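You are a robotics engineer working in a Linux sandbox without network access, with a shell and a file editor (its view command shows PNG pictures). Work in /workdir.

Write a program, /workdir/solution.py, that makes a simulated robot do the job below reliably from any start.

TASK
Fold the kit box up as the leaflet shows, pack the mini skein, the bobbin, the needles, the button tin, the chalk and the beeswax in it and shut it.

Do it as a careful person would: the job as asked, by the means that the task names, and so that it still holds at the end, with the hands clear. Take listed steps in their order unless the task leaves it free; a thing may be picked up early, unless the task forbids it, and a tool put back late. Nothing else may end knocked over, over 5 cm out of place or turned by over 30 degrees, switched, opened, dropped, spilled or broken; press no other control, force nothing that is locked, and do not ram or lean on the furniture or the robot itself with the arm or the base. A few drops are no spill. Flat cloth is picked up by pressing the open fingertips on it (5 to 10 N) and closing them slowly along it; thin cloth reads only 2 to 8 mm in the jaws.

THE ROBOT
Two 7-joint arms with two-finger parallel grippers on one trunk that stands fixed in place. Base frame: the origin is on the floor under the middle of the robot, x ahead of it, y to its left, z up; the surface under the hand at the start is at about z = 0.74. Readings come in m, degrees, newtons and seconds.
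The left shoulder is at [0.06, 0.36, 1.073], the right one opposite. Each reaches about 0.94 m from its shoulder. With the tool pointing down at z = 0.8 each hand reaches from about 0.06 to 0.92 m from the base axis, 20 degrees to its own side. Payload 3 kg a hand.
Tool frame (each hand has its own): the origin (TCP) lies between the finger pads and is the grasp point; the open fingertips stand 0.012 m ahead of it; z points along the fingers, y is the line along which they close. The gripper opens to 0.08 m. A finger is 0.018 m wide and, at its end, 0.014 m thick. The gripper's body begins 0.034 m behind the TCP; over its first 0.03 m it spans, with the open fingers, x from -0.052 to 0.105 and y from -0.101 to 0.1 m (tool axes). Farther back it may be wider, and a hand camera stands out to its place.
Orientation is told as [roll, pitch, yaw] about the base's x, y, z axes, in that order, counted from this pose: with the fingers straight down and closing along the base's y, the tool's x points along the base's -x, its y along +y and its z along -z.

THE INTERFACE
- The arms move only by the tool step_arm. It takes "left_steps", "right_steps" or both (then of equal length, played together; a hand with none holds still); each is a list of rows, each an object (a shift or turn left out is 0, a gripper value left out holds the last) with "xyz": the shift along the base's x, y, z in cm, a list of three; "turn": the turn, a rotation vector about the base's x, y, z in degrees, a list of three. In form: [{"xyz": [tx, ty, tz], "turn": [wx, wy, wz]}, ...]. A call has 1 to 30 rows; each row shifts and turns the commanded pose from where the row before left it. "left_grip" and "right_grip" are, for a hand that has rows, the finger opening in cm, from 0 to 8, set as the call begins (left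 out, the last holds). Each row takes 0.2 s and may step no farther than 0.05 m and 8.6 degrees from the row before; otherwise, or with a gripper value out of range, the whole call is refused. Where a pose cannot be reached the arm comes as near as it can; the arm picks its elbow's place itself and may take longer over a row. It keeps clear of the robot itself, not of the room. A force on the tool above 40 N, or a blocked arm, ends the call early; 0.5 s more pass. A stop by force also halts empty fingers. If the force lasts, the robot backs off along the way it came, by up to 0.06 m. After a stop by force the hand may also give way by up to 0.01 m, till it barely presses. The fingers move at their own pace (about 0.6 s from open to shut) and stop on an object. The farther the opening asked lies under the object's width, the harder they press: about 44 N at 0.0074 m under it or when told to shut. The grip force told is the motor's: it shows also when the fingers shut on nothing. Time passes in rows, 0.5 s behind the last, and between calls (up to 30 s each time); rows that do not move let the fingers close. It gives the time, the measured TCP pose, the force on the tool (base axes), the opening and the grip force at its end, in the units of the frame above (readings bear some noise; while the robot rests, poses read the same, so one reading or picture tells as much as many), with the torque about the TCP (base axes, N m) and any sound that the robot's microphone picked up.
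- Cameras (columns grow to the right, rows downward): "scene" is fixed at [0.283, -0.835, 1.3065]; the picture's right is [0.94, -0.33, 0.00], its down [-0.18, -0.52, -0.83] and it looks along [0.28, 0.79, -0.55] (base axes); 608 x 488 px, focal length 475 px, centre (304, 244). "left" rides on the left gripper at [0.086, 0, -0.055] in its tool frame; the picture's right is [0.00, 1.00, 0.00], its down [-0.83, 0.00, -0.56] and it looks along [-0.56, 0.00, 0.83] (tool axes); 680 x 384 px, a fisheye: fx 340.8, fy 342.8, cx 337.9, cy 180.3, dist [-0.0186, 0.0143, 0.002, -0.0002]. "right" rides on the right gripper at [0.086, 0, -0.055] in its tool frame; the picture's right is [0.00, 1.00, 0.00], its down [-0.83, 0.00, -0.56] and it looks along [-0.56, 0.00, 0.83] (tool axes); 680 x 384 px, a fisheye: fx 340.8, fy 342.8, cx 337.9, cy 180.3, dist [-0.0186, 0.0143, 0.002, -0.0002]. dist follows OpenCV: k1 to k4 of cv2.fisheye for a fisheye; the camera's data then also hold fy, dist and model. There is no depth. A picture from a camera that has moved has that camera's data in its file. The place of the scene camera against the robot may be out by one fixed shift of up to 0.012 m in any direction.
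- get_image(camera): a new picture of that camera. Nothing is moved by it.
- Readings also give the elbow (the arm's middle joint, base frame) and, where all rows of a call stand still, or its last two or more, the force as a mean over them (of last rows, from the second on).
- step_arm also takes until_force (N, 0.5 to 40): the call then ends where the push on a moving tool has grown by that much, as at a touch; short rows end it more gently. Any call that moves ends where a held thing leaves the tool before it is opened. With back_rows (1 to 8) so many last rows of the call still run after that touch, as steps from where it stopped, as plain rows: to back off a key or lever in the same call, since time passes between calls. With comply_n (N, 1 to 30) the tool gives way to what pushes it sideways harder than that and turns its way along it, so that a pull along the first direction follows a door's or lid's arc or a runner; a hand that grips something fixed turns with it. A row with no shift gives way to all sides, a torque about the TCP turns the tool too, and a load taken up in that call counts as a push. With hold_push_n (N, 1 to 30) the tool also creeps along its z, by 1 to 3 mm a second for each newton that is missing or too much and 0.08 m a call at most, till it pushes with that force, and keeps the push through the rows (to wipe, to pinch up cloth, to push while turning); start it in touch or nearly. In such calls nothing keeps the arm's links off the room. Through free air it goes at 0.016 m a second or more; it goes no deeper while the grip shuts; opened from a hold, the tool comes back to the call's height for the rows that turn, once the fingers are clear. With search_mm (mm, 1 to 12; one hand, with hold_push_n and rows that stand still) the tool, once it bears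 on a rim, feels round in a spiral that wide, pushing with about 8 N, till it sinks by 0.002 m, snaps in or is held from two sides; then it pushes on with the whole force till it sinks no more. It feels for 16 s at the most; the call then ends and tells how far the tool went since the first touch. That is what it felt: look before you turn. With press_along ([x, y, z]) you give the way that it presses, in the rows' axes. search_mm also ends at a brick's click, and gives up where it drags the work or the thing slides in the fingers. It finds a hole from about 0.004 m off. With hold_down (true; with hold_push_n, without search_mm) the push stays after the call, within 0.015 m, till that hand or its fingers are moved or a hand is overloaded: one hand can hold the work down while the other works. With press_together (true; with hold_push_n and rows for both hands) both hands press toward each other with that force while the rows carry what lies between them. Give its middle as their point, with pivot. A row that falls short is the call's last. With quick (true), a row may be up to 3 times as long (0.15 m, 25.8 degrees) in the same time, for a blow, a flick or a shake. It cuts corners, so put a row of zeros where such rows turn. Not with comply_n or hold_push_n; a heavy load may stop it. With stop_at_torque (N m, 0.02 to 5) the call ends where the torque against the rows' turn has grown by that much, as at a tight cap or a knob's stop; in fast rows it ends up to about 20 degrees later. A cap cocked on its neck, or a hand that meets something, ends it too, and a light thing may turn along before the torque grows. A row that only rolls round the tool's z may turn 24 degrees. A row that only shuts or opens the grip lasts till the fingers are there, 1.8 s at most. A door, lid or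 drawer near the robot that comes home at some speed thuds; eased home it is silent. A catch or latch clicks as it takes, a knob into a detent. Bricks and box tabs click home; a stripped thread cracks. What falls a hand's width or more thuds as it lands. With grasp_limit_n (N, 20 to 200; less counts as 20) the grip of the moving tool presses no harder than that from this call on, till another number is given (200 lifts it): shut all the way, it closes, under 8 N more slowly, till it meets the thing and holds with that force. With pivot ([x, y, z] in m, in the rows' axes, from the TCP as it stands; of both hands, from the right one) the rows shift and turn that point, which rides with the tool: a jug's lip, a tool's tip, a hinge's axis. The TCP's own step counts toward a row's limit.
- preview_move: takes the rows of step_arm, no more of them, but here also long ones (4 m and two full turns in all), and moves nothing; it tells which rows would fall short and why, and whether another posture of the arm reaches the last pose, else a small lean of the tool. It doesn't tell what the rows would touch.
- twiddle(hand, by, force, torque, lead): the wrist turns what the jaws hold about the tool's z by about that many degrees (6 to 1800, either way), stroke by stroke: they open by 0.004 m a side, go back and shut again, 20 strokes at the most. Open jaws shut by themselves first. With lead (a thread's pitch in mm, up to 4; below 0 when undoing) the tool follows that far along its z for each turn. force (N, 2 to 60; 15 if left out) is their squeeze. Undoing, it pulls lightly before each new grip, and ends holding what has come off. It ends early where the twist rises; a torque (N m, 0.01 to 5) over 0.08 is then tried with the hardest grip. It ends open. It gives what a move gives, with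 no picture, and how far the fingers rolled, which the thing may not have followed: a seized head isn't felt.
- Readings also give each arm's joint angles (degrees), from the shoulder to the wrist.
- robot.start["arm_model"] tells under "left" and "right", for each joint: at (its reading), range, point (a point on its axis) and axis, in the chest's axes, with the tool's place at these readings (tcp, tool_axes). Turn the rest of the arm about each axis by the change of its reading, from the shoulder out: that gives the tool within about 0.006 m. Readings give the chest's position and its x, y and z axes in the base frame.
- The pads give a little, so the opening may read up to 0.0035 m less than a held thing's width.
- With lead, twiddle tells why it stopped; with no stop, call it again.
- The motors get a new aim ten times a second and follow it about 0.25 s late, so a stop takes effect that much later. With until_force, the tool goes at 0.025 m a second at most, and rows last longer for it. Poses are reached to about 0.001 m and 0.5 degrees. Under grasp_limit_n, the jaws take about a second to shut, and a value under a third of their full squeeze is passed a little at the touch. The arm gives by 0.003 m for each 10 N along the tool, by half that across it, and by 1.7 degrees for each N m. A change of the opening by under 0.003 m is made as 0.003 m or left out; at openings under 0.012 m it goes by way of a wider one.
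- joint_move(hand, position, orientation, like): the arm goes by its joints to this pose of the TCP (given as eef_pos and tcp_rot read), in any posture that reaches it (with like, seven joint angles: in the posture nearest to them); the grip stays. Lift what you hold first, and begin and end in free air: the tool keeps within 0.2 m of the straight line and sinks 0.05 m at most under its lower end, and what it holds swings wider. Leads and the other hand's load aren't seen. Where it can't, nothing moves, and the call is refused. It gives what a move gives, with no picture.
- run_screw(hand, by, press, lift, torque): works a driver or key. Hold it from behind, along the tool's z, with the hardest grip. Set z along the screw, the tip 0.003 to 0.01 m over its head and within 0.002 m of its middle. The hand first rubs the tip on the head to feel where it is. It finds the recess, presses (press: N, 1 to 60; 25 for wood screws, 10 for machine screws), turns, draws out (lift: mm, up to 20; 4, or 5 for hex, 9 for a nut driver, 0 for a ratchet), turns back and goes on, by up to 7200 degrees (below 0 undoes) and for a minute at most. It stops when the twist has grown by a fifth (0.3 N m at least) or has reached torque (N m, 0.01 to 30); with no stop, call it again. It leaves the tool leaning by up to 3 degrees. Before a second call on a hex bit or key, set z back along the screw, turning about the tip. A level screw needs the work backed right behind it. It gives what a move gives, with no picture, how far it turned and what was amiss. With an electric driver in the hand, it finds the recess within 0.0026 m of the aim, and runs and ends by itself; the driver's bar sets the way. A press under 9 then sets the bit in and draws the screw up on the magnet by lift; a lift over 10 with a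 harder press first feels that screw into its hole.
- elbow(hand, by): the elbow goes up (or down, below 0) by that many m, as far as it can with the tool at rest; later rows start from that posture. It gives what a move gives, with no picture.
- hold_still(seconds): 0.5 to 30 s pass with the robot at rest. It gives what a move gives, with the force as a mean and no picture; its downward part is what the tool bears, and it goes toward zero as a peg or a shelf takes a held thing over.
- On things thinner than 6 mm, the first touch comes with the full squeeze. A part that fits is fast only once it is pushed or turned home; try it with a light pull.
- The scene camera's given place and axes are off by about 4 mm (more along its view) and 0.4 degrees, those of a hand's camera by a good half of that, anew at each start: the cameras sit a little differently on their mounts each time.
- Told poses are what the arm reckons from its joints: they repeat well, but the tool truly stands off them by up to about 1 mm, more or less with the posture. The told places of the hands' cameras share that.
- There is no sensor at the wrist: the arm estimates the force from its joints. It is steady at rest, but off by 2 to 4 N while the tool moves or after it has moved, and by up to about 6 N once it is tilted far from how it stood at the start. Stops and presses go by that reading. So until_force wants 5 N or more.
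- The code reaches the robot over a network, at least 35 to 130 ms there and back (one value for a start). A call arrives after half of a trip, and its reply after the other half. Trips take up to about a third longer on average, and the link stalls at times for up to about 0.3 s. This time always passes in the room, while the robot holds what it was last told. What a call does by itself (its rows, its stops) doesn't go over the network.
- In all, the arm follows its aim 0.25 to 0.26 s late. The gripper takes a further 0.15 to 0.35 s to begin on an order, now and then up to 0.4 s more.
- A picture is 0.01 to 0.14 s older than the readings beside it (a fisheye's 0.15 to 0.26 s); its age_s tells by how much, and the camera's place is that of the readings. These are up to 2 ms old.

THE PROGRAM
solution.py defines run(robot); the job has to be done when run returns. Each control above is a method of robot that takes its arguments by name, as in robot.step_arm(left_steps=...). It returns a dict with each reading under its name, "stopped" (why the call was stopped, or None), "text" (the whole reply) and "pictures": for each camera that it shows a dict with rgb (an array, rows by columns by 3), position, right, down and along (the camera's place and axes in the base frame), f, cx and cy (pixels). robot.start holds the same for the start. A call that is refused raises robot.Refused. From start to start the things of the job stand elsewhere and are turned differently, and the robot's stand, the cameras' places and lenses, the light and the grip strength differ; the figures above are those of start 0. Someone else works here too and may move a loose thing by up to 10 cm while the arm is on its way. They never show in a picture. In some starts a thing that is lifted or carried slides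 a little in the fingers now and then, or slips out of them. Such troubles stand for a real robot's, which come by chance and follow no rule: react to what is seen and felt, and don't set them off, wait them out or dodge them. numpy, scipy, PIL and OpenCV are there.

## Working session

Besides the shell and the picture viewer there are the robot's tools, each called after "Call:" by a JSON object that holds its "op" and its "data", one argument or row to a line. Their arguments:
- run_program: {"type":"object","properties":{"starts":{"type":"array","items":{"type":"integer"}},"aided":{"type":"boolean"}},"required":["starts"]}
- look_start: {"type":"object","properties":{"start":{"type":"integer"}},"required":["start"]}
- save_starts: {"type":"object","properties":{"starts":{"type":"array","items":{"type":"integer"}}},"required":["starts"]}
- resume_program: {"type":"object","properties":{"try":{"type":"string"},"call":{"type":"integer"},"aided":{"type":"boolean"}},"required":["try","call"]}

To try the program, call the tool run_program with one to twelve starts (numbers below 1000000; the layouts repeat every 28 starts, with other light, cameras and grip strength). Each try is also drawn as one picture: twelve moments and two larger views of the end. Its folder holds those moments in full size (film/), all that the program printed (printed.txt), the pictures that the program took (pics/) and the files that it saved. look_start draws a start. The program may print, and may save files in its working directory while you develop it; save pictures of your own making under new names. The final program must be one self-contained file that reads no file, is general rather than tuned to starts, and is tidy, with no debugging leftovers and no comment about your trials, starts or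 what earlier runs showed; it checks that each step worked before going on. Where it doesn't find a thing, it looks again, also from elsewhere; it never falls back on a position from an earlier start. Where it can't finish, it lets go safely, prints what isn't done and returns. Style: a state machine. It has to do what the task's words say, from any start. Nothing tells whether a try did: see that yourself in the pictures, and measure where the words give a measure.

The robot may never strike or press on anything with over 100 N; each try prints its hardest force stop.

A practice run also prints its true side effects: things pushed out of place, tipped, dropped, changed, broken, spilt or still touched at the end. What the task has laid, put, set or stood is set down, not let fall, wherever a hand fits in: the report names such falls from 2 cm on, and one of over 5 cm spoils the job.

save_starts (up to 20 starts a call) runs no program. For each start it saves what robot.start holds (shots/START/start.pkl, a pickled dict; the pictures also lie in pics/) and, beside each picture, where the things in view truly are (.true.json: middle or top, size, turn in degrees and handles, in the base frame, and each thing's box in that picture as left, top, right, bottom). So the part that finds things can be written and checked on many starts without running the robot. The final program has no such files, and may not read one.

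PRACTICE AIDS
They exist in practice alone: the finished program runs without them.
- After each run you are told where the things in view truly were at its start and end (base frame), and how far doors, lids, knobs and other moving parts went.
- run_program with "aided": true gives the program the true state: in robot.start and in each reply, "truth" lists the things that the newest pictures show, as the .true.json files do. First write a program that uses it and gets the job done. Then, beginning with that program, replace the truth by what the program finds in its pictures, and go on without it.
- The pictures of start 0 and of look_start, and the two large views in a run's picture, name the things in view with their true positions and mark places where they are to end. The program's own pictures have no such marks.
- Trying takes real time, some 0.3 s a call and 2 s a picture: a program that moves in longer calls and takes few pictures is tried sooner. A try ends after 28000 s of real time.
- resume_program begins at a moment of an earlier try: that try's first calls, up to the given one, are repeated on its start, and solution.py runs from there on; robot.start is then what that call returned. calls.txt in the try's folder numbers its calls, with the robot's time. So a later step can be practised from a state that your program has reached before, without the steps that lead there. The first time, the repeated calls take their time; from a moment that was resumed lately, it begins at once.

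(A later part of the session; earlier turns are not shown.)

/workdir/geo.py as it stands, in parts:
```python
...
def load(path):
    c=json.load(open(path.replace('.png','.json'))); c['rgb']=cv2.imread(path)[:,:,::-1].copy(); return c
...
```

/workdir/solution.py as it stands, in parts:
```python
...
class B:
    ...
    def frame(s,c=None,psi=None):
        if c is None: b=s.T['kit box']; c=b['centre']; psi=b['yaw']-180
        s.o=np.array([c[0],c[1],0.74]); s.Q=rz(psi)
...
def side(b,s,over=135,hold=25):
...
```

```bash
cd /workdir; cat v/e_front.py; echo ------; cat e.py; echo -----; cat geo.py mont.py; for r in 034 035 036 041 057 058 059; do echo "=== $r"; d=$(ls -d runs/${r}_*); awk '/^def main/,0' $d/solution.py; done
```

```text
def chain(a,w,i,r,off=0.0):
    return np.array([HV,0.0015])+0.053*D(a)+0.0067*D(a+w)+r*D(a+w+i)+off*D(a+w+i-90)
def main(robot):
    b=B(robot); b.frame([0.524,-0.050],2)
    hold=lambda z=0.025,u=-HU:(np.array([u,-0.075,z]),own('right',12))
    U=-0.06; w=0.04; h=0.045
    b.move(right=[hold(0.1,-0.106),hold(0.025,-0.106)],left=[gv((0.25,0.12),10,w/2,u=U)],right_grip=4,left_grip=4,tag='at')
    b.move(right=[hold()]*4,right_grip=0,tag='pinch')
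    b.move(right=[hold(0.025+h,-HU+0.004)]*3,step=0.01,tag='lift'); b.pic('left')
    z0=(0.142-U)*h/0.2435
    def scoop(a,zt,l=30,d=0.016):
        e=np.array([HV,0.0015+zt])+0.111*D(a)+0.0015*D(a-90)
        if a+l<90: return gv(e,l,w/2,d,U)
        return gv(np.array([HV,0.0015])+(0.111-d)*D(a)+0.0015*D(a-90),l,w/2,0,U)
    p,R=scoop(0,z0)
    b.move(left=[(p+[0,0.03,0.03],R),(p+[0,0.025,0],R),(p+[0,-0.001,0],R)],step=0.02,tag='under')
    T=np.linspace(0,1,7)[1:]
    b.move(left=[scoop(np.degrees(np.arcsin(z0*t/0.111)),z0*(1-t)) for t in T],right=[hold(0.025+h*(1-t)-0.001*t,-HU+0.004*(1-t)) for t in T],tag='down')
    b.move(left=[scoop(a,0,np.interp(a,[40,90],[30,15])) for a in (25,30,35,40,45,50)],step=0.01,tag='50')
    b.move(left=[scoop(a,0,np.interp(a,[40,90],[30,15])) for a in (55,60,65,70,75,80,85,90,90,90)],step=0.01,tag='90')
    b.wait(2)
    b.move(left=[scoop(a,0,20) for a in (80,70,60,50,40)]+[gv((0.215,0.06),20,w/2,u=U),gv((0.215,0.11),20,w/2,u=U),gv((0.275,0.11),20,w/2,u=U)],step=0.02,tag='hop')
    def G(a,wt,i,r,l,lead=0.0):
        th=a+wt+i-90
        return gv(chain(a,wt,i,r,0.0015-lead+0.007*abs(cosd(th+l))),l,-w/2-0.007,0,U)
    b.move(left=[gv((0.215,0.05),25,-w/2-0.007,0,U)]+[G(a,0,0,0.024,25) for a in (40,50,60,70,80,90)],step=0.01,tag='up')
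    for wt in (15,30,45,60,75,90):
        b.move(left=[G(90,wt,5,np.interp(wt,[30,90],[0.022,0.032]),np.interp(wt,[30,90],[25,15]),0.004)]*3,step=0.005,tag=f'wt{wt}')
    b.pic('scene')
    for i in (20,35,50):
        b.move(left=[G(90,90,i,0.04,12,0.002)]*3,step=0.005,tag=f'i{i}')
------
def main(robot):
    b=B(robot); b.frame(); print(b.o)
    s=1
    def push(u,z): return (np.array([s*(u+0.009),0,z]),tool(0,0,0))
    fen=lambda gap,z:(np.array([-s*(HU+0.0015+0.009+gap),0,0.001+z]),tool(0,-s*12,0))
    b.move(left=[(np.array([0.1,0.25,0.15]),R0)],right=[(np.array([-0.1,-0.25,0.15]),R0)],left_grip=8,right_grip=8)
    b.move(left=[(np.array([-0.13,0.25,0.15]),R0)],right=[(np.array([0.13,-0.25,0.15]),R0)])
    b.move(left=[fen(0.012,0.1),fen(0.012,0.008),fen(-0.001,0.0)],right=[push(0.125,0.1),push(0.125,0.04),push(0.125,0.04)],tag='at')
    print(b.last['left_elbow'],b.last['right_elbow'])
    r=0.042
    P=lambda A:push(HU+r*cosd(A)-0.0005*sind(A),0.0015+r*sind(A)-0.0005*cosd(A))
    b.move(right=[P(A) for A in np.linspace(90,135,6)]+[P(135)]*2,step=0.01,tag='135')
    p,R=P(135)
    for d in (3,6,9,12,15,18):
        b.move(right=[(p+np.array([-0.55,0,-0.83])*d/1000,R)]*4,step=0.001,tag=f'+{d}')
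        if np.linalg.norm(b.F('right'))>27: break
    b.wait(20)
    b.move(right=[P(A) for A in np.linspace(135,90,6)]+[push(0.125,0.04),push(0.125,0.1)],step=0.01,tag='back'); b.wait(5); b.pic('scene')
-----
import numpy as np, cv2, json
def load(path):
    c=json.load(open(path.replace('.png','.json'))); c['rgb']=cv2.imread(path)[:,:,::-1].copy(); return c
def project(c,P):
    P=np.asarray(P,float)-np.array(c['position'])
    x=P@np.array(c['right']); y=P@np.array(c['down']); z=P@np.array(c['along'])
    if c.get('model')=='fisheye':
        r=np.hypot(x,y)+1e-12; t=np.arctan2(r,z); k=c['dist']; t2=t*t
        d=t*(1+t2*(k[0]+t2*(k[1]+t2*(k[2]+t2*k[3]))))
        return np.stack([c['cx']+c['f']*d*x/r, c['cy']+c['fy']*d*y/r],-1)
    return np.stack([c['cx']+c['f']*x/z, c['cy']+c['f']*y/z],-1)
def ortho(c,x0,x1,y0,y1,z,res):
    # rows: x decreasing downward ; cols: y decreasing rightward
    X,Y=np.meshgrid(np.arange(x1,x0,-res),np.arange(y1,y0,-res),indexing='ij')
    uv=project(c,np.stack([X,Y,np.full_like(X,z)],-1)).astype(np.float32)
    return cv2.remap(c['rgb'],uv[...,0],uv[...,1],cv2.INTER_CUBIC)
def ray(c,uv):
    uv=np.asarray(uv,float); x=(uv[...,0]-c['cx'])/c['f']; y=(uv[...,1]-c['cy'])/c.get('fy',c['f'])
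    if c.get('model')=='fisheye':
        d=np.hypot(x,y)+1e-12; t=d.copy(); k=c['dist']
        for _ in range(8):
            t2=t*t; t=d/(1+t2*(k[0]+t2*(k[1]+t2*(k[2]+t2*k[3]))))
        v=np.stack([np.sin(t)*x/d,np.sin(t)*y/d,np.cos(t)],-1)
    else: v=np.stack([x,y,np.ones_like(x)],-1)
    return v@np.array([c['right'],c['down'],c['along']])
def back(c,uv,z):
    d=ray(c,uv); p=np.array(c['position']); return p+d*((z-p[2])/d[...,2])[...,None]
import sys, cv2, numpy as np
def mont(files, cols, scale=1.0, labels=None):
    ims=[cv2.imread(f) if isinstance(f,str) else f for f in files]
    ims=[cv2.resize(i,None,fx=scale,fy=scale,interpolation=cv2.INTER_AREA if scale<1 else cv2.INTER_CUBIC) for i in ims]
    h=max(i.shape[0] for i in ims); w=max(i.shape[1] for i in ims)
    rows=(len(ims)+cols-1)//cols
    M=np.zeros((rows*h,cols*w,3),np.uint8)
    for k,i in enumerate(ims):
        r,c=divmod(k,cols); M[r*h:r*h+i.shape[0],c*w:c*w+i.shape[1]]=i
        if labels: cv2.putText(M,str(labels[k]),(c*w+4,r*h+16),0,0.5,(0,255,255),1)
    return M
if __name__=='__main__':
    out=sys.argv[1]; cols=int(sys.argv[2]); sc=float(sys.argv[3]); fs=sys.argv[4:]
    cv2.imwrite(out,mont(fs,cols,sc,[f[-28:] for f in fs]))
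=== 034
def main(robot):
    b=B(robot); b.frame([0.5255,-0.061],2); b.strict=False
    def log(tag,W=None):
        b.angs(); print(tag,(b.tip('left')*1000).round(1),b.F('left').round(0),round(b.last['left_gripper_width']*1000,1),round(b.last['left_gripper_force']),(b.last['stopped'] or '')[-30:],'click' in b.last['text'],*[f"{k}={b.A.get(k)}" for k in ('LS','FW','WT','IW')])
    b.log=log
    def G(z,w,v=0.108,l=0): return gv((v,z),l,w/200,u=-0.002)
    z=0.002
    b.move(left=[G(0.002,1.2),G(-0.001,1.2),G(-0.001,1.2),G(-0.001,1.2)],step=0.001,tag='more'); b.wait(20)
    z=-0.001
    for v in (0.105,0.102,0.108,0.111,0.114,0.108):
        b.move(left=[G(z,1.2,v)]*5,step=0.001,tag=f'v{v}')
    b.move(left=[G(z,1.0)]*10,left_grip=0,grasp_limit_n=20,tag='g20'); b.wait(10)
    for v in (0.104,0.100,0.108,0.112,0.116,0.108):
        b.move(left=[G(z,1.0,v)]*5,step=0.001,tag=f'v{v}')
    b.pic('right')
=== 035
def main(robot):
    b=B(robot); b.frame([0.5255,-0.061],2); b.strict=False
    p,R=b.ctip('left')
    b.move(left=[(p+[0,0,0.004],R)]*4,left_grip=3,grasp_limit_n=200,tag='open')
    b.move(left=[(p+[0,0,0.1],R)],tag='up')
    p,R=b.ctip('right')
    b.move(right=[(p,R)]*3+[(p+[0,0,0.08],R)],right_grip=4,tag='free')
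    b.wait(5)
    b.move(left=[(np.array([0,0.0,0.15]),rx(-34)@rz(-90)@R0)],right=[(np.array([-0.1,-0.3,0.2]),own('right'))],left_grip=8)
    b.pic('left'); b.pic('scene')
    b.move(left=[(np.array([0,0.0,0.15]),rx(10)@rz(-90)@R0)])
    b.pic('left')
    for k,v in b.T.items():
        if 'kit box' in k: print(k,{a:c for a,c in v.items() if a not in('name','box','handles')})
=== 036
def main(robot):
    b=B(robot); b.frame([0.526,-0.061],2)
    ear(b,-1,-1); b.wait(1)
    ear(b,1,-1); b.wait(1)
    b.pic('scene')
=== 041
def main(robot):
    b=B(robot); b.frame()
    panel(b,1,'right',0.097,0.045,-0.26,False,163,3); b.pic('scene')
=== 057
def main(robot):
    b=B(robot); b.frame(); print(b.o)
    fe=lambda v,z,l=25:(np.array([0,v,z]),own('left',l))
    p,R=flapgrip(0,0)
    b.move(left=[(np.array([-0.1,-0.2,0.12]),holdside()[1]),holdside(0.1)],right=[gvr((0.41,0.1),0,0.04)],left_grip=4,right_grip=8,tag='at')
    b.move(left=[fe(0.15,0.12,0),fe(0.14,0.1,10)],left_grip=0,tag='at')
    b.move(right=[(p+[0,-0.01,0.08],R),(p+[0,-0.01,0],R)],right_grip=8,tag='at')
    b.last=robot.elbow(hand='left',by=0.1); print(b.last['left_elbow'])
    b.move(left=[fe(0.14,0.04),fe(0.117,0.04)],right=[(p,R)]*6,right_grip=0,tag='pinch'); print(b.last['left_elbow'])
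    G=lambda a:flapgrip(a,0,max(0,a-45),0.026)
    b.move(right=[G(a) for a in np.linspace(0,45,10)[1:]],step=0.02,tag='a45')
    b.move(right=[G(a) for a in np.linspace(45,90,10)[1:]]+[G(90)]*2,step=0.02,tag='a90')
    b.wait(10)
    b.move(right=[G(a) for a in np.linspace(85,40,10)],step=0.02,tag='a40')
    b.move(right=[G(40)]*3+[flapgrip(40,0,0,0.09)],right_grip=5,tag='free')
    b.pic('scene'); b.wait(3)
    a0=b.A['BW']
    p,R=lidpush(a0-3,0,lean=-35)
    b.move(right=[(p+[0,-0.06,0.15],R),(p+[0,-0.06,0.0],R),(p,R)],right_grip=0,tag='under')
    b.move(right=[lidpush(a,3,lean=-35) for a in np.linspace(a0,85,7)],step=0.02,tag='90')
    b.move(right=[lidpush(88,3,s,-35) for s in (0.16,0.1,0.055,0.055,0.055)],step=0.02,tag='low')
    for f in (10,20,30,40,50,56):
        b.move(right=[lidpush(91,f,0.055,np.interp(f,[10,50],[-35,-10]))]*2,step=0.005,tag=f'{f}')
    b.pic('scene'); b.pic('left')
=== 058
def main(robot):
    b=B(robot); b.frame([0.524,0.031],2.2)
    fe=lambda v,z,l=25:(np.array([0,v,z]),own('left',l))
    a0=24
    p,R=lidpush(a0-4,0,lean=-35)
    b.move(right=[(p+[0,-0.09,0.17],R),(p+[0,-0.07,0.0],R),(p,R)],right_grip=0,tag='under')
    b.move(right=[lidpush(a,3,lean=-35) for a in np.linspace(a0,85,7)],step=0.02,tag='90')
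    b.move(right=[lidpush(88,3,s,-35) for s in (0.16,0.1,0.055,0.055,0.055)],step=0.02,tag='low')
    for f in (10,20,30,40,50,56):
        b.move(right=[lidpush(91,f,0.055,np.interp(f,[10,50],[-35,-10]))]*2,step=0.005,tag=f'{f}')
    b.pic('scene'); b.pic('left')
=== 059
def main(robot):
    b=B(robot); b.frame([0.524,0.032],2.2)
    fe=lambda v,z,l=20:(np.array([0,v,z]),own('left',l))
    b.last=robot.elbow(hand='left',by=0.1); print(b.last['left_elbow'])
    b.move(left=[fe(0.14,0.045,22),fe(0.16,0.06,15),fe(0.165,0.08,15),fe(0.165,0.08,15),fe(0.165,0.08,15)],right=[lidpush(91,f,0.055,-10) for f in (57,60,66,72,72)],tag='72'); print(b.last['left_elbow'])
    def tuck(f,FL,l=20):
        e=90-f; H=np.array([-HV,0.054])+0.203*D(e); t=H+0.045*D(e-FL)+0.0105*D(-l)-0.008*D(90-l)
        return fe(t[0],t[1],l)
    b.move(left=[tuck(72,a) for a in (40,50,60,70,80,90,100)]+[fe(0.102,0.064)]*3,step=0.008,tag='tuck'); b.pic('left')
    for f in (76,79,82):
        b.move(right=[lidpush(90,f,0.055,-10)]*3,step=0.01,tag=f'{f}')
    b.move(left=[fe(0.14,0.075),fe(0.16,0.12,10),(np.array([0,0.2,0.16]),own('left',0))],tag='away')
    for f in (86,90,94):
        b.move(right=[lidpush(90,f,0.055,-10)]*3,step=0.01,tag=f'{f}')
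    b.wait(10); b.pic('scene')
    p,R=b.ctip('right')
    b.move(right=[(p+[0,0,0.02],R)]*2,step=0.005,tag='off')
    b.move(right=[(p+[0,-0.1,0.15],R),(p+[0.1,-0.2,0.2],R)],tag='off'); b.wait(5); b.pic('scene'); b.wait(30); b.pic('scene')
```

```bash
cd /workdir; cat runs/060_start5/printed.txt; cat runs/061_start5/printed.txt; ls runs/061_start5 runs/061_start5/film; cat runs/061_start5/calls.txt | tail -30
```

```text
#1 at L -61.7,230.7,123.5 F0,-3,2 w40.0 R -105.3,-74.7,25.1 F1,0,0 w39.5 || 0,0,2 y-178 t0 RS=80 RFE=91 RBE=-1 RW=1
#2 pinch R -102.0,-74.5,24.7 F0.7,-0.3,0.2 w2.5 || 0,0,1 y-178 t0 RS=90 RFE=91 RBE=-1 RW=1
#3 lift R -97.6,-75.2,69.7 F-0.3,-0.9,-0.4 w2.5 || 2,-0,27 y-178 t11 RS=79 RFE=91 RBE=-1 RW=1
     || 2,-0,27 y-178 t11 RS=79 RFE=91 RBE=-1 RW=1
#5 under L -61.2,192.5,32.9 F-1,1,2 w40.6 || 2,-2,27 y-178 t11 RS=79 LFE=90 RFE=91 RBE=-1 FW=1
#6 down L -61.6,186.4,32.6 F-2,0,3 w40.3 R -101.6,-75.3,24.8 F-1,-2,3 w2.5 || 1,-2,2 y-178 t0 RS=90 LFE=90 RFE=91 RBE=-1 FW=12 WT=7 IW=6
#7 50 L -61.7,153.8,79.7 F-1,1,-0 w40.3 || 1,-1,2 y-178 t0 RS=90 LFE=90 RFE=91 RBE=-1 FW=41 WT=9 IW=8
#8 90 L -61.3,89.7,100.8 F-1.4,-0.5,2.4 w40.3 || -0,-1,1 y-178 t0 RS=90 LFE=90 RFE=91 RBE=-1 FW=84 WT=7 IW=6
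#9 wait L -61.3,89.7,100.8 F-1.4,-0.4,2.6 w40.3 R -102.1,-75.0,24.6 F-0.4,-1.8,2.7 w2.5 || -0,-1,1 y-178 t0 RS=90 LFE=90 RFE=91 RBE=-1 FW=84 WT=6 IW=5
#10 hop L -61.1,256.0,116.2 F-3,-3,3 w40.0 || -1,0,2 y-178 t0 RS=90 RFE=91 RBE=-1 FW=44 WT=1 IW=1 RW=1
#11 up L -60.8,138.5,73.4 F-1,1,1 w39.8 || 0,0,2 y-178 t0 RS=90 LFE=90 RFE=91 RBE=-1 FW=88 WT=3 IW=3
#12 wt15 L -60.5,125.2,71.3 F0.9,4.1,2.6 w39.5 || -0,-1,2 y-178 t0 RS=90 LFE=92 RFE=98 RBE=-1 FW=91 WT=12 IW=9
#13 wt30 L -60.4,118.0,68.1 F-0.3,5.1,4.0 w39.2 || -0,-2,1 y-178 t0 RS=90 LFE=95 RFE=110 RBE=-1 FW=91 WT=21 IW=12
#14 wt45 L -60.3,109.8,64.5 F-0.9,6.8,3.0 w39.2 || -0,-3,2 y-178 t0 RS=90 LFE=97 RFE=113 RBE=-1 FW=91 WT=37 IW=12
#15 wt60 L -59.8,103.7,59.9 F1.3,8.5,6.0 w38.9 || 1,-4,1 y-179 t0 RS=90 LFE=98 RFE=117 RBE=-1 FW=92 WT=43 IW=20
#16 wt75 L -59.4,98.5,56.9 F-2.6,9.7,15.1 w39.2 || 1,-4,1 y-179 t0 RS=90 LFE=98 RFE=124 RBE=-1 FW=92 WT=44 IW=34
#17 wt90 L -58.6,94.2,51.5 F-1.0,5.7,19.7 w39.8 || 1,-4,1 y-179 t0 RS=90 LFE=97 RFE=113 RBE=-1 FW=91 WT=40 IW=57
     || 1,-4,1 y-179 t0 RS=90 LFE=97 RFE=113 RBE=-1 FW=91 WT=40 IW=58
#19 i20 L -60.0,86.8,40.7 F0.3,0.0,8.5 w40.3 || -0,-2,1 y-178 t0 RS=90 LFE=94 RFE=100 RBE=-1 FW=91 WT=44 IW=71
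#20 i35 L -60.7,88.8,32.7 F0.1,-3.6,8.5 w40.3 || -0,-1,1 y-178 t0 RS=90 LFE=93 RFE=91 RBE=-1 FW=90 WT=42 IW=85
#21 i50 L -60.5,94.1,25.0 F-1.1,-5.7,10.6 w40.6 || -0,-1,1 y-178 t0 RS=90 LFE=90 RFE=91 RBE=-1 FW=89 WT=42 IW=98
[ 0.524 -0.05   0.74 ]
#1  L 99.0,250.4,150.7 F-1,-1,2 w80.1 R -100.2,-250.0,150.3 F-1,-2,-0 w80.1 || 0,0,1 y-178 t0 RBE=-1 RW=1
#2  L -130.4,250.8,150.3 F-1,-2,3 w80.1 R 130.5,-250.8,150.5 F-0,-0,1 w80.1 || 0,0,1 y-178 t0 RFE=-1 LW=1
#3 at L -111.7,-0.8,3.5 F-3,-1,4 w80.1 R 134.3,0.8,40.4 F-0,-1,-1 w80.1 || 4,1,1 y-178 t0 LS=80 RS=82 RFE=-1 RBE=-1
[0.2402, 0.1961, 1.2912] [0.2581, -0.1448, 1.2191]
#4 135 R 82.1,0.1,34.2 F4.8,-3.1,2.8 w80.1 || 3,1,1 y-178 t0 LS=136 RS=83 LFE=-1 RFE=-1 LBE=-1 RBE=-1
#5 +3 R 80.8,0.1,32.8 F4.2,-1.6,7.1 w80.1 || 3,1,1 y-178 t0 LS=138 RS=83 LFE=-4 RFE=-1 LBE=-4 RBE=-1
#6 +6 R 79.7,-0.1,31.5 F3.0,-1.6,9.6 w80.1 || 3,1,1 y-178 t0 LS=140 RS=83 LFE=-8 RFE=-1 LBE=-8 RBE=-1
#7 +9 R 78.4,0.2,30.1 F5.0,-2.3,10.5 w80.1 || 3,1,1 y-178 t0 LS=142 RS=83 LFE=-12 RFE=-1 LBE=-13 RBE=-1
#8 +12 R 77.5,0.3,29.2 F5.7,-1.9,10.1 w80.1 || 3,1,1 y-178 t0 LS=144 RS=83 LFE=-17 RFE=-1 LBE=-17 RBE=-1
#9 +15 R 76.2,0.3,27.5 F4.5,-2.1,14.2 w80.1 || 3,1,1 y-178 t0 LS=146 RS=83 LFE=-22 RFE=-1 LBE=-23 RBE=-1
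#10 +18 R 75.3,-0.0,26.0 F5.6,-3.7,16.0 w80.1 || 3,1,1 y-178 t0 LS=149 RS=83 LFE=-28 RFE=-1 LBE=-28 RBE=-1
#11 wait L -111.9,-0.6,3.2 F-3.0,-1.0,3.6 w80.1 R 72.9,0.3,21.8 F2.9,-3.5,10.6 w80.1 || 3,1,1 y-178 t0 LS=155 RS=84 LFE=-56 RFE=-1 LBE=-56 RBE=-1
#12 back R 135.4,0.7,101.2 F-1,-1,-0 w80.1 || 5,1,1 y-178 t0 LS=93 RS=82 LFE=-30 RFE=-1 LBE=-30 RBE=-1
#13 wait L -111.8,0.3,1.7 F-1.9,-1.4,1.0 w80.1 R 135.4,0.7,101.1 F-0.5,-0.8,-0.3 w80.1 || 5,1,1 y-178 t0 LS=93 RS=82 LFE=-30 RFE=-1 LBE=-30 RBE=-1
     || 5,1,1 y-178 t0 LS=93 RS=82 LFE=-30 RFE=-1 LBE=-30 RBE=-1
runs/061_start5:
calls.txt
film
film.png
pics
printed.txt
solution.py

runs/061_start5/film:
00_0s.png
01_12s.png
02_18s.png
03_33s.png
04_39s.png
05_50s.png
06_78s.png
07_96s.png
08_102s.png
09_130s.png
10_140s.png
11_140s.png
6 17.7 s step_arm
7 20.1 s step_arm
8 23.8 s hold_still
9 27.3 s step_arm
10 33.0 s hold_still
11 33.1 s get_image
12 37.2 s step_arm
13 38.8 s step_arm
14 40.3 s step_arm
15 44.0 s step_arm
16 47.9 s step_arm
17 50.1 s step_arm
18 52.7 s step_arm
19 78.3 s hold_still
20 82.0 s step_arm
21 87.6 s hold_still
22 89.8 s step_arm
23 92.4 s step_arm
24 96.0 s step_arm
25 98.6 s step_arm
26 100.4 s step_arm
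27 102.3 s step_arm
28 104.1 s step_arm
29 106.0 s step_arm
30 107.8 s step_arm
31 109.7 s step_arm
32 130.3 s hold_still
33 134.2 s step_arm
34 139.8 s hold_still
35 139.9 s get_image
```

View /workdir/start0/pics/000_scene.png

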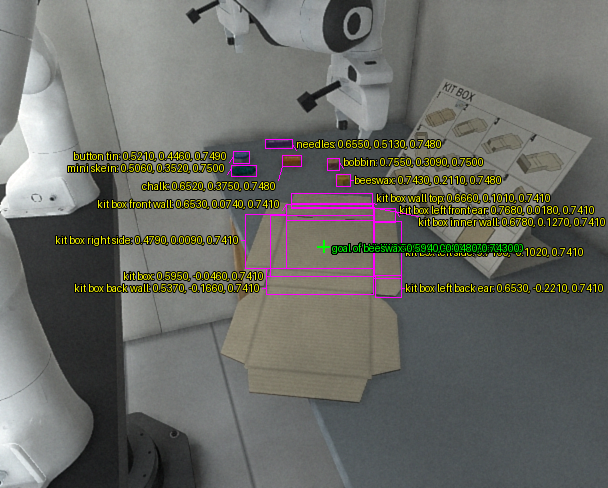

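```bash
cd /workdir; ls shots/5 shots/5/pics; python3 - <<'E'
import json,glob,numpy as np
for s in range(28):
    T={}
    for f in glob.glob(f'shots/{s}/**/*.true.json',recursive=True):
        d=json.load(open(f))
        d=d if isinstance(d,list) else d.get('things',d)
        for t in d: T[t['name']]=t
    if s==5:
        for k,t in T.items():
            if not k.startswith('kit box '): print(k,{a:b for a,b in t.items() if a not in('name','box')})
    b=T['kit box']; it=[t for k,t in T.items() if k in('mini skein','bobbin','needles','button tin','chalk','beeswax')]
    P=np.array([t['centre'] for t in it])
    D=np.linalg.norm(P[:,None,:2]-P[None,:,:2],axis=2)+np.eye(len(P))
    print(s,np.round(b['centre'][:2],3),round((b['yaw'])%360-180),b.get('size'),len(it),'x',P[:,0].min().round(2),P[:,0].max().round(2),'y',P[:,1].min().round(3),P[:,1].max().round(3),'dmin',D.min().round(3))
E
```

```text
shots/5:
pics
start.pkl

shots/5/pics:
000_left.json
000_left.png
000_left.true.json
000_right.json
000_right.png
000_right.true.json
000_scene.json
000_scene.png
000_scene.true.json
0 [ 0.595 -0.046] -26 [0.203, 0.213, 0.003] 6 x 0.51 0.76 y 0.211 0.513 dmin 0.095
1 [ 0.615 -0.036] 11 [0.203, 0.213, 0.003] 6 x 0.48 0.81 y 0.189 0.418 dmin 0.075
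2 [0.547 0.022] -27 [0.203, 0.213, 0.003] 6 x 0.37 0.72 y 0.237 0.438 dmin 0.091
3 [ 0.449 -0.016] 10 [0.203, 0.213, 0.003] 6 x 0.42 0.61 y 0.231 0.485 dmin 0.101
4 [ 0.468 -0.138] -4 [0.203, 0.213, 0.003] 6 x 0.35 0.69 y 0.217 0.396 dmin 0.085
kit box {'centre': [0.52, -0.049, 0.741], 'size': [0.203, 0.213, 0.003], 'yaw': -178.0, 'tilt': 0, 'foot_top_z': [0.74, 0.743]}
mini skein {'centre': [0.419, 0.186, 0.75], 'size': [0.035, 0.065, 0.02], 'yaw': 85.0, 'tilt': 0, 'foot_top_z': [0.74, 0.76]}
bobbin {'centre': [0.54, 0.451, 0.75], 'size': [0.034, 0.034, 0.021], 'yaw': 163.0, 'tilt': 0, 'foot_top_z': [0.74, 0.761]}
needles {'centre': [0.577, 0.351, 0.748], 'size': [0.024, 0.08, 0.016], 'yaw': 84.0, 'tilt': 0, 'foot_top_z': [0.74, 0.756]}
button tin {'centre': [0.641, 0.221, 0.749], 'size': [0.046, 0.046, 0.018], 'yaw': 156.0, 'tilt': 0, 'foot_top_z': [0.74, 0.758]}
chalk {'centre': [0.461, 0.264, 0.748], 'size': [0.04, 0.052, 0.017], 'yaw': 158.0, 'tilt': 0, 'foot_top_z': [0.74, 0.757]}
beeswax {'centre': [0.628, 0.452, 0.748], 'size': [0.04, 0.035, 0.017], 'yaw': 153.0, 'tilt': 0, 'foot_top_z': [0.74, 0.757]}
5 [ 0.52  -0.049] 2 [0.203, 0.213, 0.003] 6 x 0.42 0.64 y 0.186 0.452 dmin 0.088
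6 [ 0.549 -0.043] -11 [0.203, 0.213, 0.003] 6 x 0.36 0.7 y 0.139 0.37 dmin 0.072
7 [ 0.564 -0.014] -15 [0.203, 0.213, 0.003] 6 x 0.41 0.73 y 0.253 0.507 dmin 0.091
8 [ 0.411 -0.091] 1 [0.203, 0.213, 0.003] 6 x 0.33 0.62 y 0.179 0.408 dmin 0.102
9 [0.522 0.031] -8 [0.203, 0.213, 0.003] 6 x 0.42 0.71 y 0.302 0.5 dmin 0.103
10 [ 0.525 -0.114] -14 [0.203, 0.213, 0.003] 6 x 0.46 0.75 y 0.142 0.385 dmin 0.097
11 [ 0.656 -0.079] -17 [0.203, 0.213, 0.003] 6 x 0.51 0.7 y 0.16 0.392 dmin 0.088
12 [ 0.486 -0.038] -2 [0.203, 0.213, 0.003] 6 x 0.3 0.63 y 0.248 0.412 dmin 0.091
13 [ 0.503 -0.155] -7 [0.203, 0.213, 0.003] 6 x 0.35 0.64 y 0.142 0.413 dmin 0.128
14 [ 0.415 -0.053] 31 [0.203, 0.213, 0.003] 6 x 0.27 0.64 y 0.178 0.358 dmin 0.091
15 [ 0.457 -0.117] -13 [0.203, 0.213, 0.003] 6 x 0.31 0.59 y 0.186 0.428 dmin 0.075
16 [ 0.701 -0.059] 4 [0.203, 0.213, 0.003] 6 x 0.51 0.7 y 0.162 0.513 dmin 0.091
17 [ 0.39  -0.028] 0 [0.203, 0.213, 0.003] 6 x 0.3 0.54 y 0.21 0.424 dmin 0.083
18 [ 0.464 -0.003] -8 [0.203, 0.213, 0.003] 6 x 0.3 0.64 y 0.244 0.404 dmin 0.105
19 [ 0.595 -0.059] 20 [0.203, 0.213, 0.003] 6 x 0.56 0.78 y 0.217 0.462 dmin 0.084
20 [ 0.415 -0.021] 8 [0.203, 0.213, 0.003] 6 x 0.33 0.64 y 0.277 0.441 dmin 0.069
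21 [ 0.527 -0.071] -31 [0.203, 0.213, 0.003] 6 x 0.38 0.64 y 0.201 0.387 dmin 0.075
22 [ 0.589 -0.073] -30 [0.203, 0.213, 0.003] 6 x 0.44 0.72 y 0.182 0.378 dmin 0.098
23 [ 0.535 -0.03 ] -13 [0.203, 0.213, 0.003] 6 x 0.43 0.8 y 0.203 0.301 dmin 0.061
24 [0.449 0.038] 3 [0.203, 0.213, 0.003] 6 x 0.28 0.64 y 0.255 0.505 dmin 0.085
25 [ 0.549 -0.07 ] -15 [0.203, 0.213, 0.003] 6 x 0.42 0.68 y 0.188 0.376 dmin 0.055
26 [ 0.454 -0.079] 12 [0.203, 0.213, 0.003] 6 x 0.33 0.67 y 0.215 0.364 dmin 0.089
27 [ 0.506 -0.125] -13 [0.203, 0.213, 0.003] 6 x 0.35 0.55 y 0.169 0.453 dmin 0.081
```

View /workdir/runs/003_start17/pics/009_right.png

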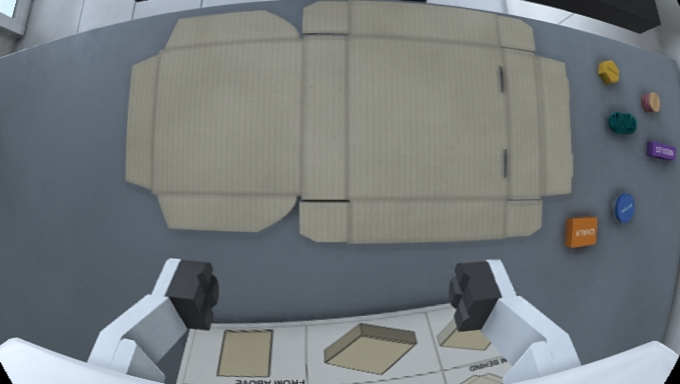

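```bash
mkdir -p /workdir/src && cd /workdir && cat > src/a_base.py <<'E'
"""Fold the kit box up as the leaflet shows, pack the six things in it and shut it.

Work is planned in the box frame: the origin lies on the table under the middle of the box's
floor, u runs across the box away from the robot, v from the lid toward the front wall, z up.
A hand's pose is the point between its fingertips together with its rotation matrix.
"""
import cv2
import numpy as np
from scipy.optimize import least_squares
from scipy.spatial.transform import Rotation

LEFT, RIGHT = "left", "right"
HANDS = (LEFT, RIGHT)
OTHER = {LEFT: RIGHT, RIGHT: LEFT}
OWN_SIDE = {LEFT: 1, RIGHT: -1}
NEAR, FAR = -1, 1
BACK, FRONT = -1, 1

TABLE_Z = 0.74
TIP = 0.012          # from the TCP to the fingertips
FINGER = 0.009       # half a finger's width
FINGER_THICK = 0.014

# The blank, from crease to crease.
HALF_CARD = 0.0015
HALF_U, HALF_V = 0.1015, 0.1065
WALL = 0.053
EAR_V = 0.103
WALL_TOP = 0.0067
INNER = 0.051
BACK_WALL = 0.0525
LID = 0.203
LID_U = 0.097
WING = 0.045
WING_V = -0.26
FLAP = 0.045
LID_END = HALF_V + BACK_WALL + LID


# ---------------------------------------------------------------------------------- geometry

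def sind(a):
    return np.sin(np.radians(a))


def cosd(a):
    return np.cos(np.radians(a))


def heading(a):
    return np.array([cosd(a), sind(a)])


def turn(axis, degrees):
    return Rotation.from_euler(axis, degrees, degrees=True).as_matrix()


DOWN = np.diag([-1.0, 1.0, -1.0])


def tool(yaw=0.0, lean_u=0.0, lean_v=0.0):
    """Fingers down, closing along v at yaw 0, the wrist leaning toward +u and +v."""
    return turn("x", -lean_v) @ turn("y", lean_u) @ turn("z", yaw) @ DOWN


def across(hand, lean=0.0):
    """Fingers closing along u, with the camera and the lean on the hand's own side."""
    return tool(-90 * OWN_SIDE[hand], 0, OWN_SIDE[hand] * lean)


def at(u, v, z, rotation):
    return np.array([u, v, z], float), rotation


def shifted(pose, du=0.0, dv=0.0, dz=0.0):
    return pose[0] + [du, dv, dz], pose[1]


def pad_at(u, vz, lean, offset=0.0, up=0.0):
    """Fingers closing along v; the hand's point `offset` along the jaws and `up` the finger
    from the fingertips lies at (u, *vz)."""
    return np.array([u, *vz]) - turn("x", -lean) @ [0, offset, up], tool(0, 0, lean)


class Frame:
    """A place and turn on the table top."""

    def __init__(self, x=0.0, y=0.0, yaw=0.0):
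        self.x, self.y, self.yaw = float(x), float(y), float(yaw)
        self.origin = np.array([x, y, TABLE_Z])
        self.axes = turn("z", yaw)

    def to_base(self, points):
        return np.asarray(points, float) @ self.axes.T + self.origin

    def from_base(self, points):
        return (np.asarray(points, float) - self.origin) @ self.axes

    def pose_to_base(self, pose):
        return self.to_base(pose[0]), self.axes @ pose[1]

    def pose_from_base(self, pose):
        return self.from_base(pose[0]), self.axes.T @ pose[1]

    def toward(self, other, share):
        return Frame(*(a + (b - a) * share for a, b in
                       zip((self.x, self.y, self.yaw), (other.x, other.y, other.yaw))))


# -------------------------------------------------------------------------------------- arms

class Setback(Exception):
    """A step did not go as planned."""


class Arms:
    """Moves the hands through poses given in `frame`."""

    MAX_ROWS = 30
    ROW_TURN = 8.0

    def __init__(self, robot):
        self.robot = robot
        self.reply = robot.start
        self.frame = Frame()
        self.clicked = False
        self.aim = {hand: self.tcp(hand) for hand in HANDS}

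    def call(self, name, **arguments):
        try:
            self.reply = getattr(self.robot, name)(**arguments)
        except self.robot.Refused as refusal:
            raise Setback(f"{name} was refused: {refusal}") from refusal
        self.clicked |= "click" in self.reply["text"]
        return self.reply

    def tcp(self, hand):
        rotation = turn("xyz", self.reply[hand + "_tcp_rot"]) @ DOWN
        return np.array(self.reply[hand + "_eef_pos"]), rotation

    def tip_pose(self, tcp):
        return self.frame.pose_from_base((tcp[0] + TIP * tcp[1][:, 2], tcp[1]))

    def pose(self, hand):
        """Where the hand is."""
        return self.tip_pose(self.tcp(hand))

    def aimed(self, hand):
        """Where the hand was told to be."""
        return self.tip_pose(self.aim[hand])

    def force(self, hand):
        reading = self.reply.get(hand + "_mean force", self.reply[hand + "_ft_force"])
        return np.array(reading) @ self.frame.axes

    def opening(self, hand):
        return self.reply[hand + "_gripper_width"]

    def rows(self, paths, step):
        """Cuts the hands' paths into rows, so that they pass their poses together."""
        count = max(len(path) for path in paths.values())
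        rows = {hand: [] for hand in paths}
        now = {hand: self.aim[hand] for hand in paths}
        for k in range(count):
            legs = {}
            for hand, path in paths.items():
                tip, rotation = self.frame.pose_to_base(path[min(k, len(path) - 1)])
                tcp = tip - TIP * rotation[:, 2]
                swing = Rotation.from_matrix(rotation @ now[hand][1].T).as_rotvec(degrees=True)
                legs[hand] = tcp - now[hand][0], swing
                now[hand] = tcp, rotation
            parts = 1 + int(max(max(np.linalg.norm(shift) / step, np.linalg.norm(swing) / self.ROW_TURN)
                                for shift, swing in legs.values()) - 1e-6)
            for hand, (shift, swing) in legs.items():
                row = {"xyz": (shift * 100 / parts).tolist(), "turn": (swing / parts).tolist()}
                rows[hand] += [row] * parts
        return rows, now

    def move(self, paths, grip=None, step=0.04, **options):
        """Runs each hand through its list of poses; `grip` gives openings in metres."""
        rows, ends = self.rows(paths, step)
        options.update({hand + "_grip": 100 * width for hand, width in (grip or {}).items()})
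        for first in range(0, len(next(iter(rows.values()))), self.MAX_ROWS):
            steps = {hand + "_steps": rows[hand][first:first + self.MAX_ROWS] for hand in rows}
            reply = self.call("step_arm", **steps, **options)
            short = [hand for hand in rows if hand + " hand out of reach" in reply["text"]]
            if reply["stopped"] or short:
                for hand in HANDS if reply["stopped"] else rows:
                    self.aim[hand] = self.tcp(hand)
                raise Setback(reply["stopped"] or f"the {short[0]} hand fell short")
        self.aim.update(ends)

    def set_grip(self, hand, width, rows=5, **options):
        self.move({hand: [self.aimed(hand)] * rows}, {hand: width}, **options)

    def wait(self, seconds):
        self.call("hold_still", seconds=seconds)
E
cat > src/c_fold.py <<'E'


# ----------------------------------------------------------------------------------- folding

HOME = {LEFT: at(0, 0.2, 0.2, across(LEFT)), RIGHT: at(0, -0.2, 0.2, across(RIGHT))}
CLEAR_Z = 0.11


def go_home(arms):
    arms.move({hand: [HOME[hand]] for hand in HANDS}, dict.fromkeys(HANDS, 0.08))


def drag_blank(arms, way):
    """Presses a fingertip on the floor and one on the lid and takes the blank along `way`."""
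    spots = {LEFT: (0, 0.06), RIGHT: (0, -0.24)}

    def press(hand, z, frame=arms.frame):
        pose = at(*spots[hand], z, tool(-45 * OWN_SIDE[hand]))
        return arms.frame.pose_from_base(frame.pose_to_base(pose))

    arms.move({hand: [press(hand, 0.1), press(hand, 0.006)] for hand in HANDS}, dict.fromkeys(HANDS, 0))
    arms.move({hand: [press(hand, 0.0005)] * 3 for hand in HANDS}, step=0.001)
    arms.move({hand: [press(hand, 0.0005, frame) for frame in way] for hand in HANDS}, step=0.02)
    arms.frame = way[-1]
    arms.move({hand: [shifted(arms.aimed(hand), dz=dz) for dz in (0, 0.01, 0.1)] for hand in HANDS})


def lift_arc(width, squeezed):
    """(reach, height, tilt) of a pad that squeezes a panel's edge and lifts it, while the
    hand tilts just enough for its other finger to keep the card behind the crease down."""
    for angle in (1.5, 3, 5, 7, 9, 12, 15, 18, 21, 25, 30, 35, 40, 45, 50, 55, 55):
        height = width * sind(angle)
        reach = squeezed - width * (1 - cosd(angle)) - HALF_CARD * sind(angle)
        tilt = np.degrees(np.arcsin((height - 0.0035) / 0.09))
        yield reach + 0.004 * max(0, angle - 20) / 35, height - 0.002 * angle / 55, min(tilt, 5)


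def fold_panel(arms, side, crease, width, v, other_is_flat, overbend, seconds):
    """Stands a side wall or a wing up: one hand bars the way on the opposite side, the other
    lifts the panel's edge with a pad and then bends it far enough over to stay upright."""
    near, far = LEFT, RIGHT
    worker, helper = (near, far) if side == NEAR else (far, near)
    own = OWN_SIDE[worker]
    edge = crease + width
    radius = width - 0.012

    def pad(reach, z, tilt):
        rotation = tool(-90 * own, -side * tilt, own * 10)
        lean = turn("x", -own * 10) @ turn("y", -side * tilt)
        return np.array([side * reach, v, z + FINGER * sind(10)]) + lean @ [-side * 0.04, 0, 0], rotation

    def bar(gap, z):
        if other_is_flat:
            return at(-side * (edge + FINGER + gap), v, FINGER_THICK * sind(17) + z, tool(0, 0, -own * 17))
        return at(-side * (crease + HALF_CARD + FINGER + gap), v, 0.001 + z, tool(0, -side * 9, 0))

    def push(reach, z):
        return at(side * (reach + FINGER), v, z, tool())

    def bend(angle):
        reach, z = radius * heading(angle) + 0.0005 * heading(angle + 90)
        return push(crease + reach, HALF_CARD + z)

    def bent_angle():
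        u, _, z = arms.pose(worker)[0]
        return np.degrees(np.arctan2(z - HALF_CARD, abs(u) - FINGER - crease) + HALF_CARD / radius)

    lanes = {near: at(-0.14, 0.2, 0.16, tool(-45)), far: at(0.14, min(v, -0.2), 0.16, tool(45))}
    arms.move({hand: [lanes[hand]] for hand in HANDS})
    arms.move({worker: [pad(edge + 0.011, 0.14, -3), pad(edge + 0.009, 0.008, -3)],
               helper: [bar(0.012, 0.14), bar(0.012, 0.008)]},
              {worker: 0.08, helper: 0 if other_is_flat else 0.08})
    arms.move({worker: [pad(edge + 0.007, 0, -3), pad(edge - 0.001, 0, -3)],
               helper: [bar(0.009, -0.0005), bar(-0.001, -0.0005)]}, step=0.004)
    arms.move({worker: [pad(edge - 0.0075, 0, -3)] * 3, helper: [bar(-0.007, -0.004)]}, step=0.004)
    arms.move({worker: [pad(*place) for place in lift_arc(width, edge - 0.0075)]}, step=0.01)
    arms.move({worker: [pad(edge - 0.009, 0.68 * width, 0), pad(edge + 0.001, 0.05, 0),
                        push(edge + 0.004, 0.045), push(edge + 0.004, 0.006)],
               helper: [bar(-0.001, -0.002)]}, step=0.02)
    rising = [push(crease + width * cosd(a) - 0.002, max(0.006, width * sind(a) - 0.017))
              for a in (25, 30, 40, 50, 60, 70, 80)]
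    arms.move({worker: rising, helper: [bar(-0.003, -0.003)]}, step=0.01)
    arms.move({worker: [bend(a) for a in np.linspace(90, overbend, 10)] + [bend(overbend)] * 2}, step=0.01)
    aim = overbend
    for _ in range(round(seconds / 3)):
        aim = np.clip(aim + np.clip(overbend - bent_angle(), -4, 4), overbend - 5, overbend + 10)
        arms.move({worker: [bend(aim)] * 12}, step=0.001)
    leaving = [bend(a) for a in np.linspace(overbend, 90, 6)]
    arms.move({worker: leaving + [push(crease + 0.024, radius), push(crease + 0.024, CLEAR_Z)],
               helper: [bar(0.005, 0.002)] * 7 + [bar(0.012, CLEAR_Z)]}, step=0.02)
    arms.move({hand: [shifted(arms.aimed(hand), du=du, dz=0.04), lanes[hand]]
               for hand, du in ((near, -0.02), (far, 0.02))})


def wall_grip(hand, side, v, z=0.025, lean=12, out=0.0):
    return at(side * (HALF_U + out), v, z, across(hand, lean))


def take_wall(arms, hand, side, v, **along):
    """Pinches a side wall; `along` gives paths for the other hand meanwhile."""
    arms.move({hand: [wall_grip(hand, side, v, z, out=0.003) for z in (CLEAR_Z, 0.025)], **along},
              {hand: 0.04})
    arms.move({hand: [wall_grip(hand, side, v)] * 6}, {hand: 0})
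    if not 0.001 < arms.opening(hand) < 0.005:
        raise Setback("the side wall is not in the jaws")


def leave_wall(arms, hand):
    pose = arms.aimed(hand)
    arms.move({hand: [pose] * 4 + [shifted(pose, dz=CLEAR_Z - pose[0][2])]}, {hand: 0.04})


def fold_ear(arms, side, end):
    """One hand holds the side wall, the other sweeps its ear inward and well past square."""
    worker = LEFT if end == FRONT else RIGHT
    helper = OTHER[worker]

    def sweep(angle, z=0.024, gap=0.0):
        along = np.array([-side * sind(angle), end * cosd(angle), 0])
        normal = np.array([side * cosd(angle), end * sind(angle), 0])
        off = HALF_CARD + gap + 0.016 * abs(normal[0]) + FINGER * abs(normal[1])
        return np.array([side * HALF_U, end * EAR_V, z]) + 0.035 * along + off * normal, across(worker, 5)

    arms.set_grip(worker, 0, rows=1)
    take_wall(arms, helper, side, -end * 0.065, **{worker: [sweep(0, CLEAR_Z, 0.024), sweep(0, gap=0.024)]})
    angles = np.linspace(0, 155, 14)
    arms.move({worker: [sweep(a) for a in angles] + [sweep(angles[-1])] * 2}, step=0.012)
    arms.wait(3)
    arms.move({worker: [sweep(a) for a in angles[:6:-1]] + [sweep(80, gap=0.008), sweep(80, CLEAR_Z, 0.008)]},
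              step=0.02)
    leave_wall(arms, helper)


def front_point(wall, top, inner, reach, off):
    """(v, z) of the inner wall's point `reach` from its crease and `off` toward its outer face."""
    total = wall + top + inner
    return (np.array([HALF_V, HALF_CARD]) + WALL * heading(wall) + WALL_TOP * heading(wall + top)
            + reach * heading(total) + off * heading(total - 90))


def raise_front(arms):
    """The right hand tips the tray up, so that a left finger gets under the front's edge and
    stands the front wall up."""
    u, half, rise = -0.06, 0.02, 0.045
    length = WALL + WALL_TOP + INNER
    edge_rise = (LID_U + WING - u) * rise / (LID_U + WING + HALF_U)

    def hold(share):
        return wall_grip(RIGHT, NEAR, -0.075, 0.025 + rise * share, out=-0.004 * share)

    def scoop(angle, lean, z=0.0):
        if angle + lean < 90:
            return pad_at(u, front_point(angle, 0, 0, INNER, HALF_CARD) + [0, z], lean, half, 0.016)
        return pad_at(u, front_point(angle, 0, 0, INNER - 0.016, HALF_CARD), lean, half)

    arms.set_grip(LEFT, 2 * half, rows=1)
    take_wall(arms, RIGHT, NEAR, -0.075, left=[pad_at(u, (0.25, 0.12), 10, half)])
    arms.move({RIGHT: [hold(1)] * 3}, step=0.01)
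    under = scoop(0, 30, edge_rise)
    arms.move({LEFT: [shifted(under, dv=0.03, dz=0.03), shifted(under, dv=0.025), shifted(under, dv=-0.001)]},
              step=0.02)
    shares = np.linspace(1, 0, 7)[1:]
    arms.move({LEFT: [scoop(np.degrees(np.arcsin(edge_rise * (1 - s) / length)), 30, edge_rise * s)
                      for s in shares],
               RIGHT: [hold(s) for s in shares]})
    arms.move({LEFT: [scoop(a, np.interp(a, [40, 90], [30, 15])) for a in [*range(25, 95, 5), 90, 90]]},
              step=0.01)
    arms.wait(2)
    arms.move({LEFT: [scoop(a, 20) for a in (80, 70, 60, 50, 40)]
               + [pad_at(u, vz, 20, half) for vz in ((0.215, 0.06), (0.215, 0.11), (0.275, 0.11))]}, step=0.02)
E
cat > src/dev.py <<'E'


# ---- dev harness ----
np.set_printoptions(precision=4, suppress=True, linewidth=200)
AB={'left side':'LS','right side':'RS','left front ear':'LFE','right front ear':'RFE','left back ear':'LBE','right back ear':'RBE','front wall':'FW','wall top':'WT','inner wall':'IW','back wall':'BW','lid':'LID','left lid wing':'LW','right lid wing':'RW','lid flap':'FL'}
import sys
class DevArms(Arms):
    def __init__(s,robot):
        s.T={}; s.n=0; s.A={}; s.quiet=False; s.shown={}; super().__init__(robot); s.upd(robot.start)
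    def upd(s,r):
        for t in r.get('truth',[]) or []:
            s.T[t['name']]=t
            k=t['name'][8:]
            if k in AB: s.A[AB[k]]=t['now']
    def call(s,name,**a):
        s.n+=1; r=super().call(name,**a); s.upd(r); return r
    def true_frame(s):
        b=s.T['kit box']; return Frame(b['centre'][0],b['centre'][1],b['yaw']%360-180)
    def state(s,all=False):
        if 'kit box' not in s.T: return ''
        b=s.T['kit box']; c=s.frame.from_base(b['centre'])*1000
        ch={k:round(v) for k,v in s.A.items() if all or round(v)!=s.shown.get(k,0)}; s.shown.update(ch)
        return f" | {c[0]:.0f},{c[1]:.0f} y{b['yaw']%360-180-s.frame.yaw:.0f}"+(f" t{b['tilt']}" if b['tilt'] else '')+' '+' '.join(f'{k}={v}' for k,v in ch.items())
    def log(s,hs=HANDS,tag=''):
        fr=sys._getframe(2)
        while fr.f_code.co_name in('set_grip','move','wait'): fr=fr.f_back
        m=f"#{s.n} {tag or fr.f_code.co_name[:10]}"
        f=lambda a,d=0:','.join(f'{x:.{d}f}' for x in a)
        for h in hs:
            m+=f" {h[0].upper()} {f(s.pose(h)[0]*1000)} F{f(s.force(h))}"+(f" w{s.opening(h)*1000:.1f}" if 0.0003<s.opening(h)<0.079 else '')
            if h==LEFT and s.reply['left_elbow'][1]>0.385: m+=f" EL{s.reply['left_elbow'][1]:.2f}"
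        if s.reply['stopped']: m+=' STOP '+str(s.reply['stopped'])[:80]
        for l in s.reply['text'].split('\n'):
            if not l.startswith(('t:','left_','right_','chest','stopped in','stops so far')) and 'joints allow' not in l and l.strip(): m+=' ['+l[:200]+']'
        print(m+s.state())
    def move(s,paths,*a,tag='',**k):
        try: super().move(paths,*a,**k)
        finally: s.log(paths,tag)
    def wait(s,t):
        super().wait(t); s.log()
    def pic(s,c):
        s.n+=1; r=s.robot.get_image(camera=c); s.upd(r); print('   pic',c,s.state(True)); return r['pictures'][c]
E
cat > e.py <<'E'
def run(robot):
    a=DevArms(robot)
    try: main(a)
    except Setback as e: print('SETBACK',e)
def main(a):
    def loc(pic=False):
        go_home(a)
        if pic: a.pic('left')
        a.frame=a.true_frame()
    a.frame=Frame(0.5,-0.12,0); loc(True)
    f=a.frame
    xc={0.39:0.40,0.70:0.64}.get(round(f.x,2),0.5)
    goal=Frame(xc,-0.12,0)
    drag_blank(a,[f.toward(goal,t) for t in (0.25,0.5,0.75,1)]); loc()
    fold_panel(a,NEAR,HALF_U,WALL,0,True,146,18); loc()
    fold_panel(a,FAR,HALF_U,WALL,0,False,146,18); loc()
    fold_ear(a,NEAR,FRONT); a.frame=a.true_frame()
    fold_ear(a,FAR,FRONT); loc(True)
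    raise_front(a)
E
cat > mk.sh <<'E'
#!/bin/bash
cd /workdir; cat src/a_base.py $(ls src/b_*.py src/c_*.py src/d_*.py 2>/dev/null) src/dev.py "$@" > solution.py; python3 -m py_compile solution.py
E
./mk.sh e.py
```

```text
(no output)
```

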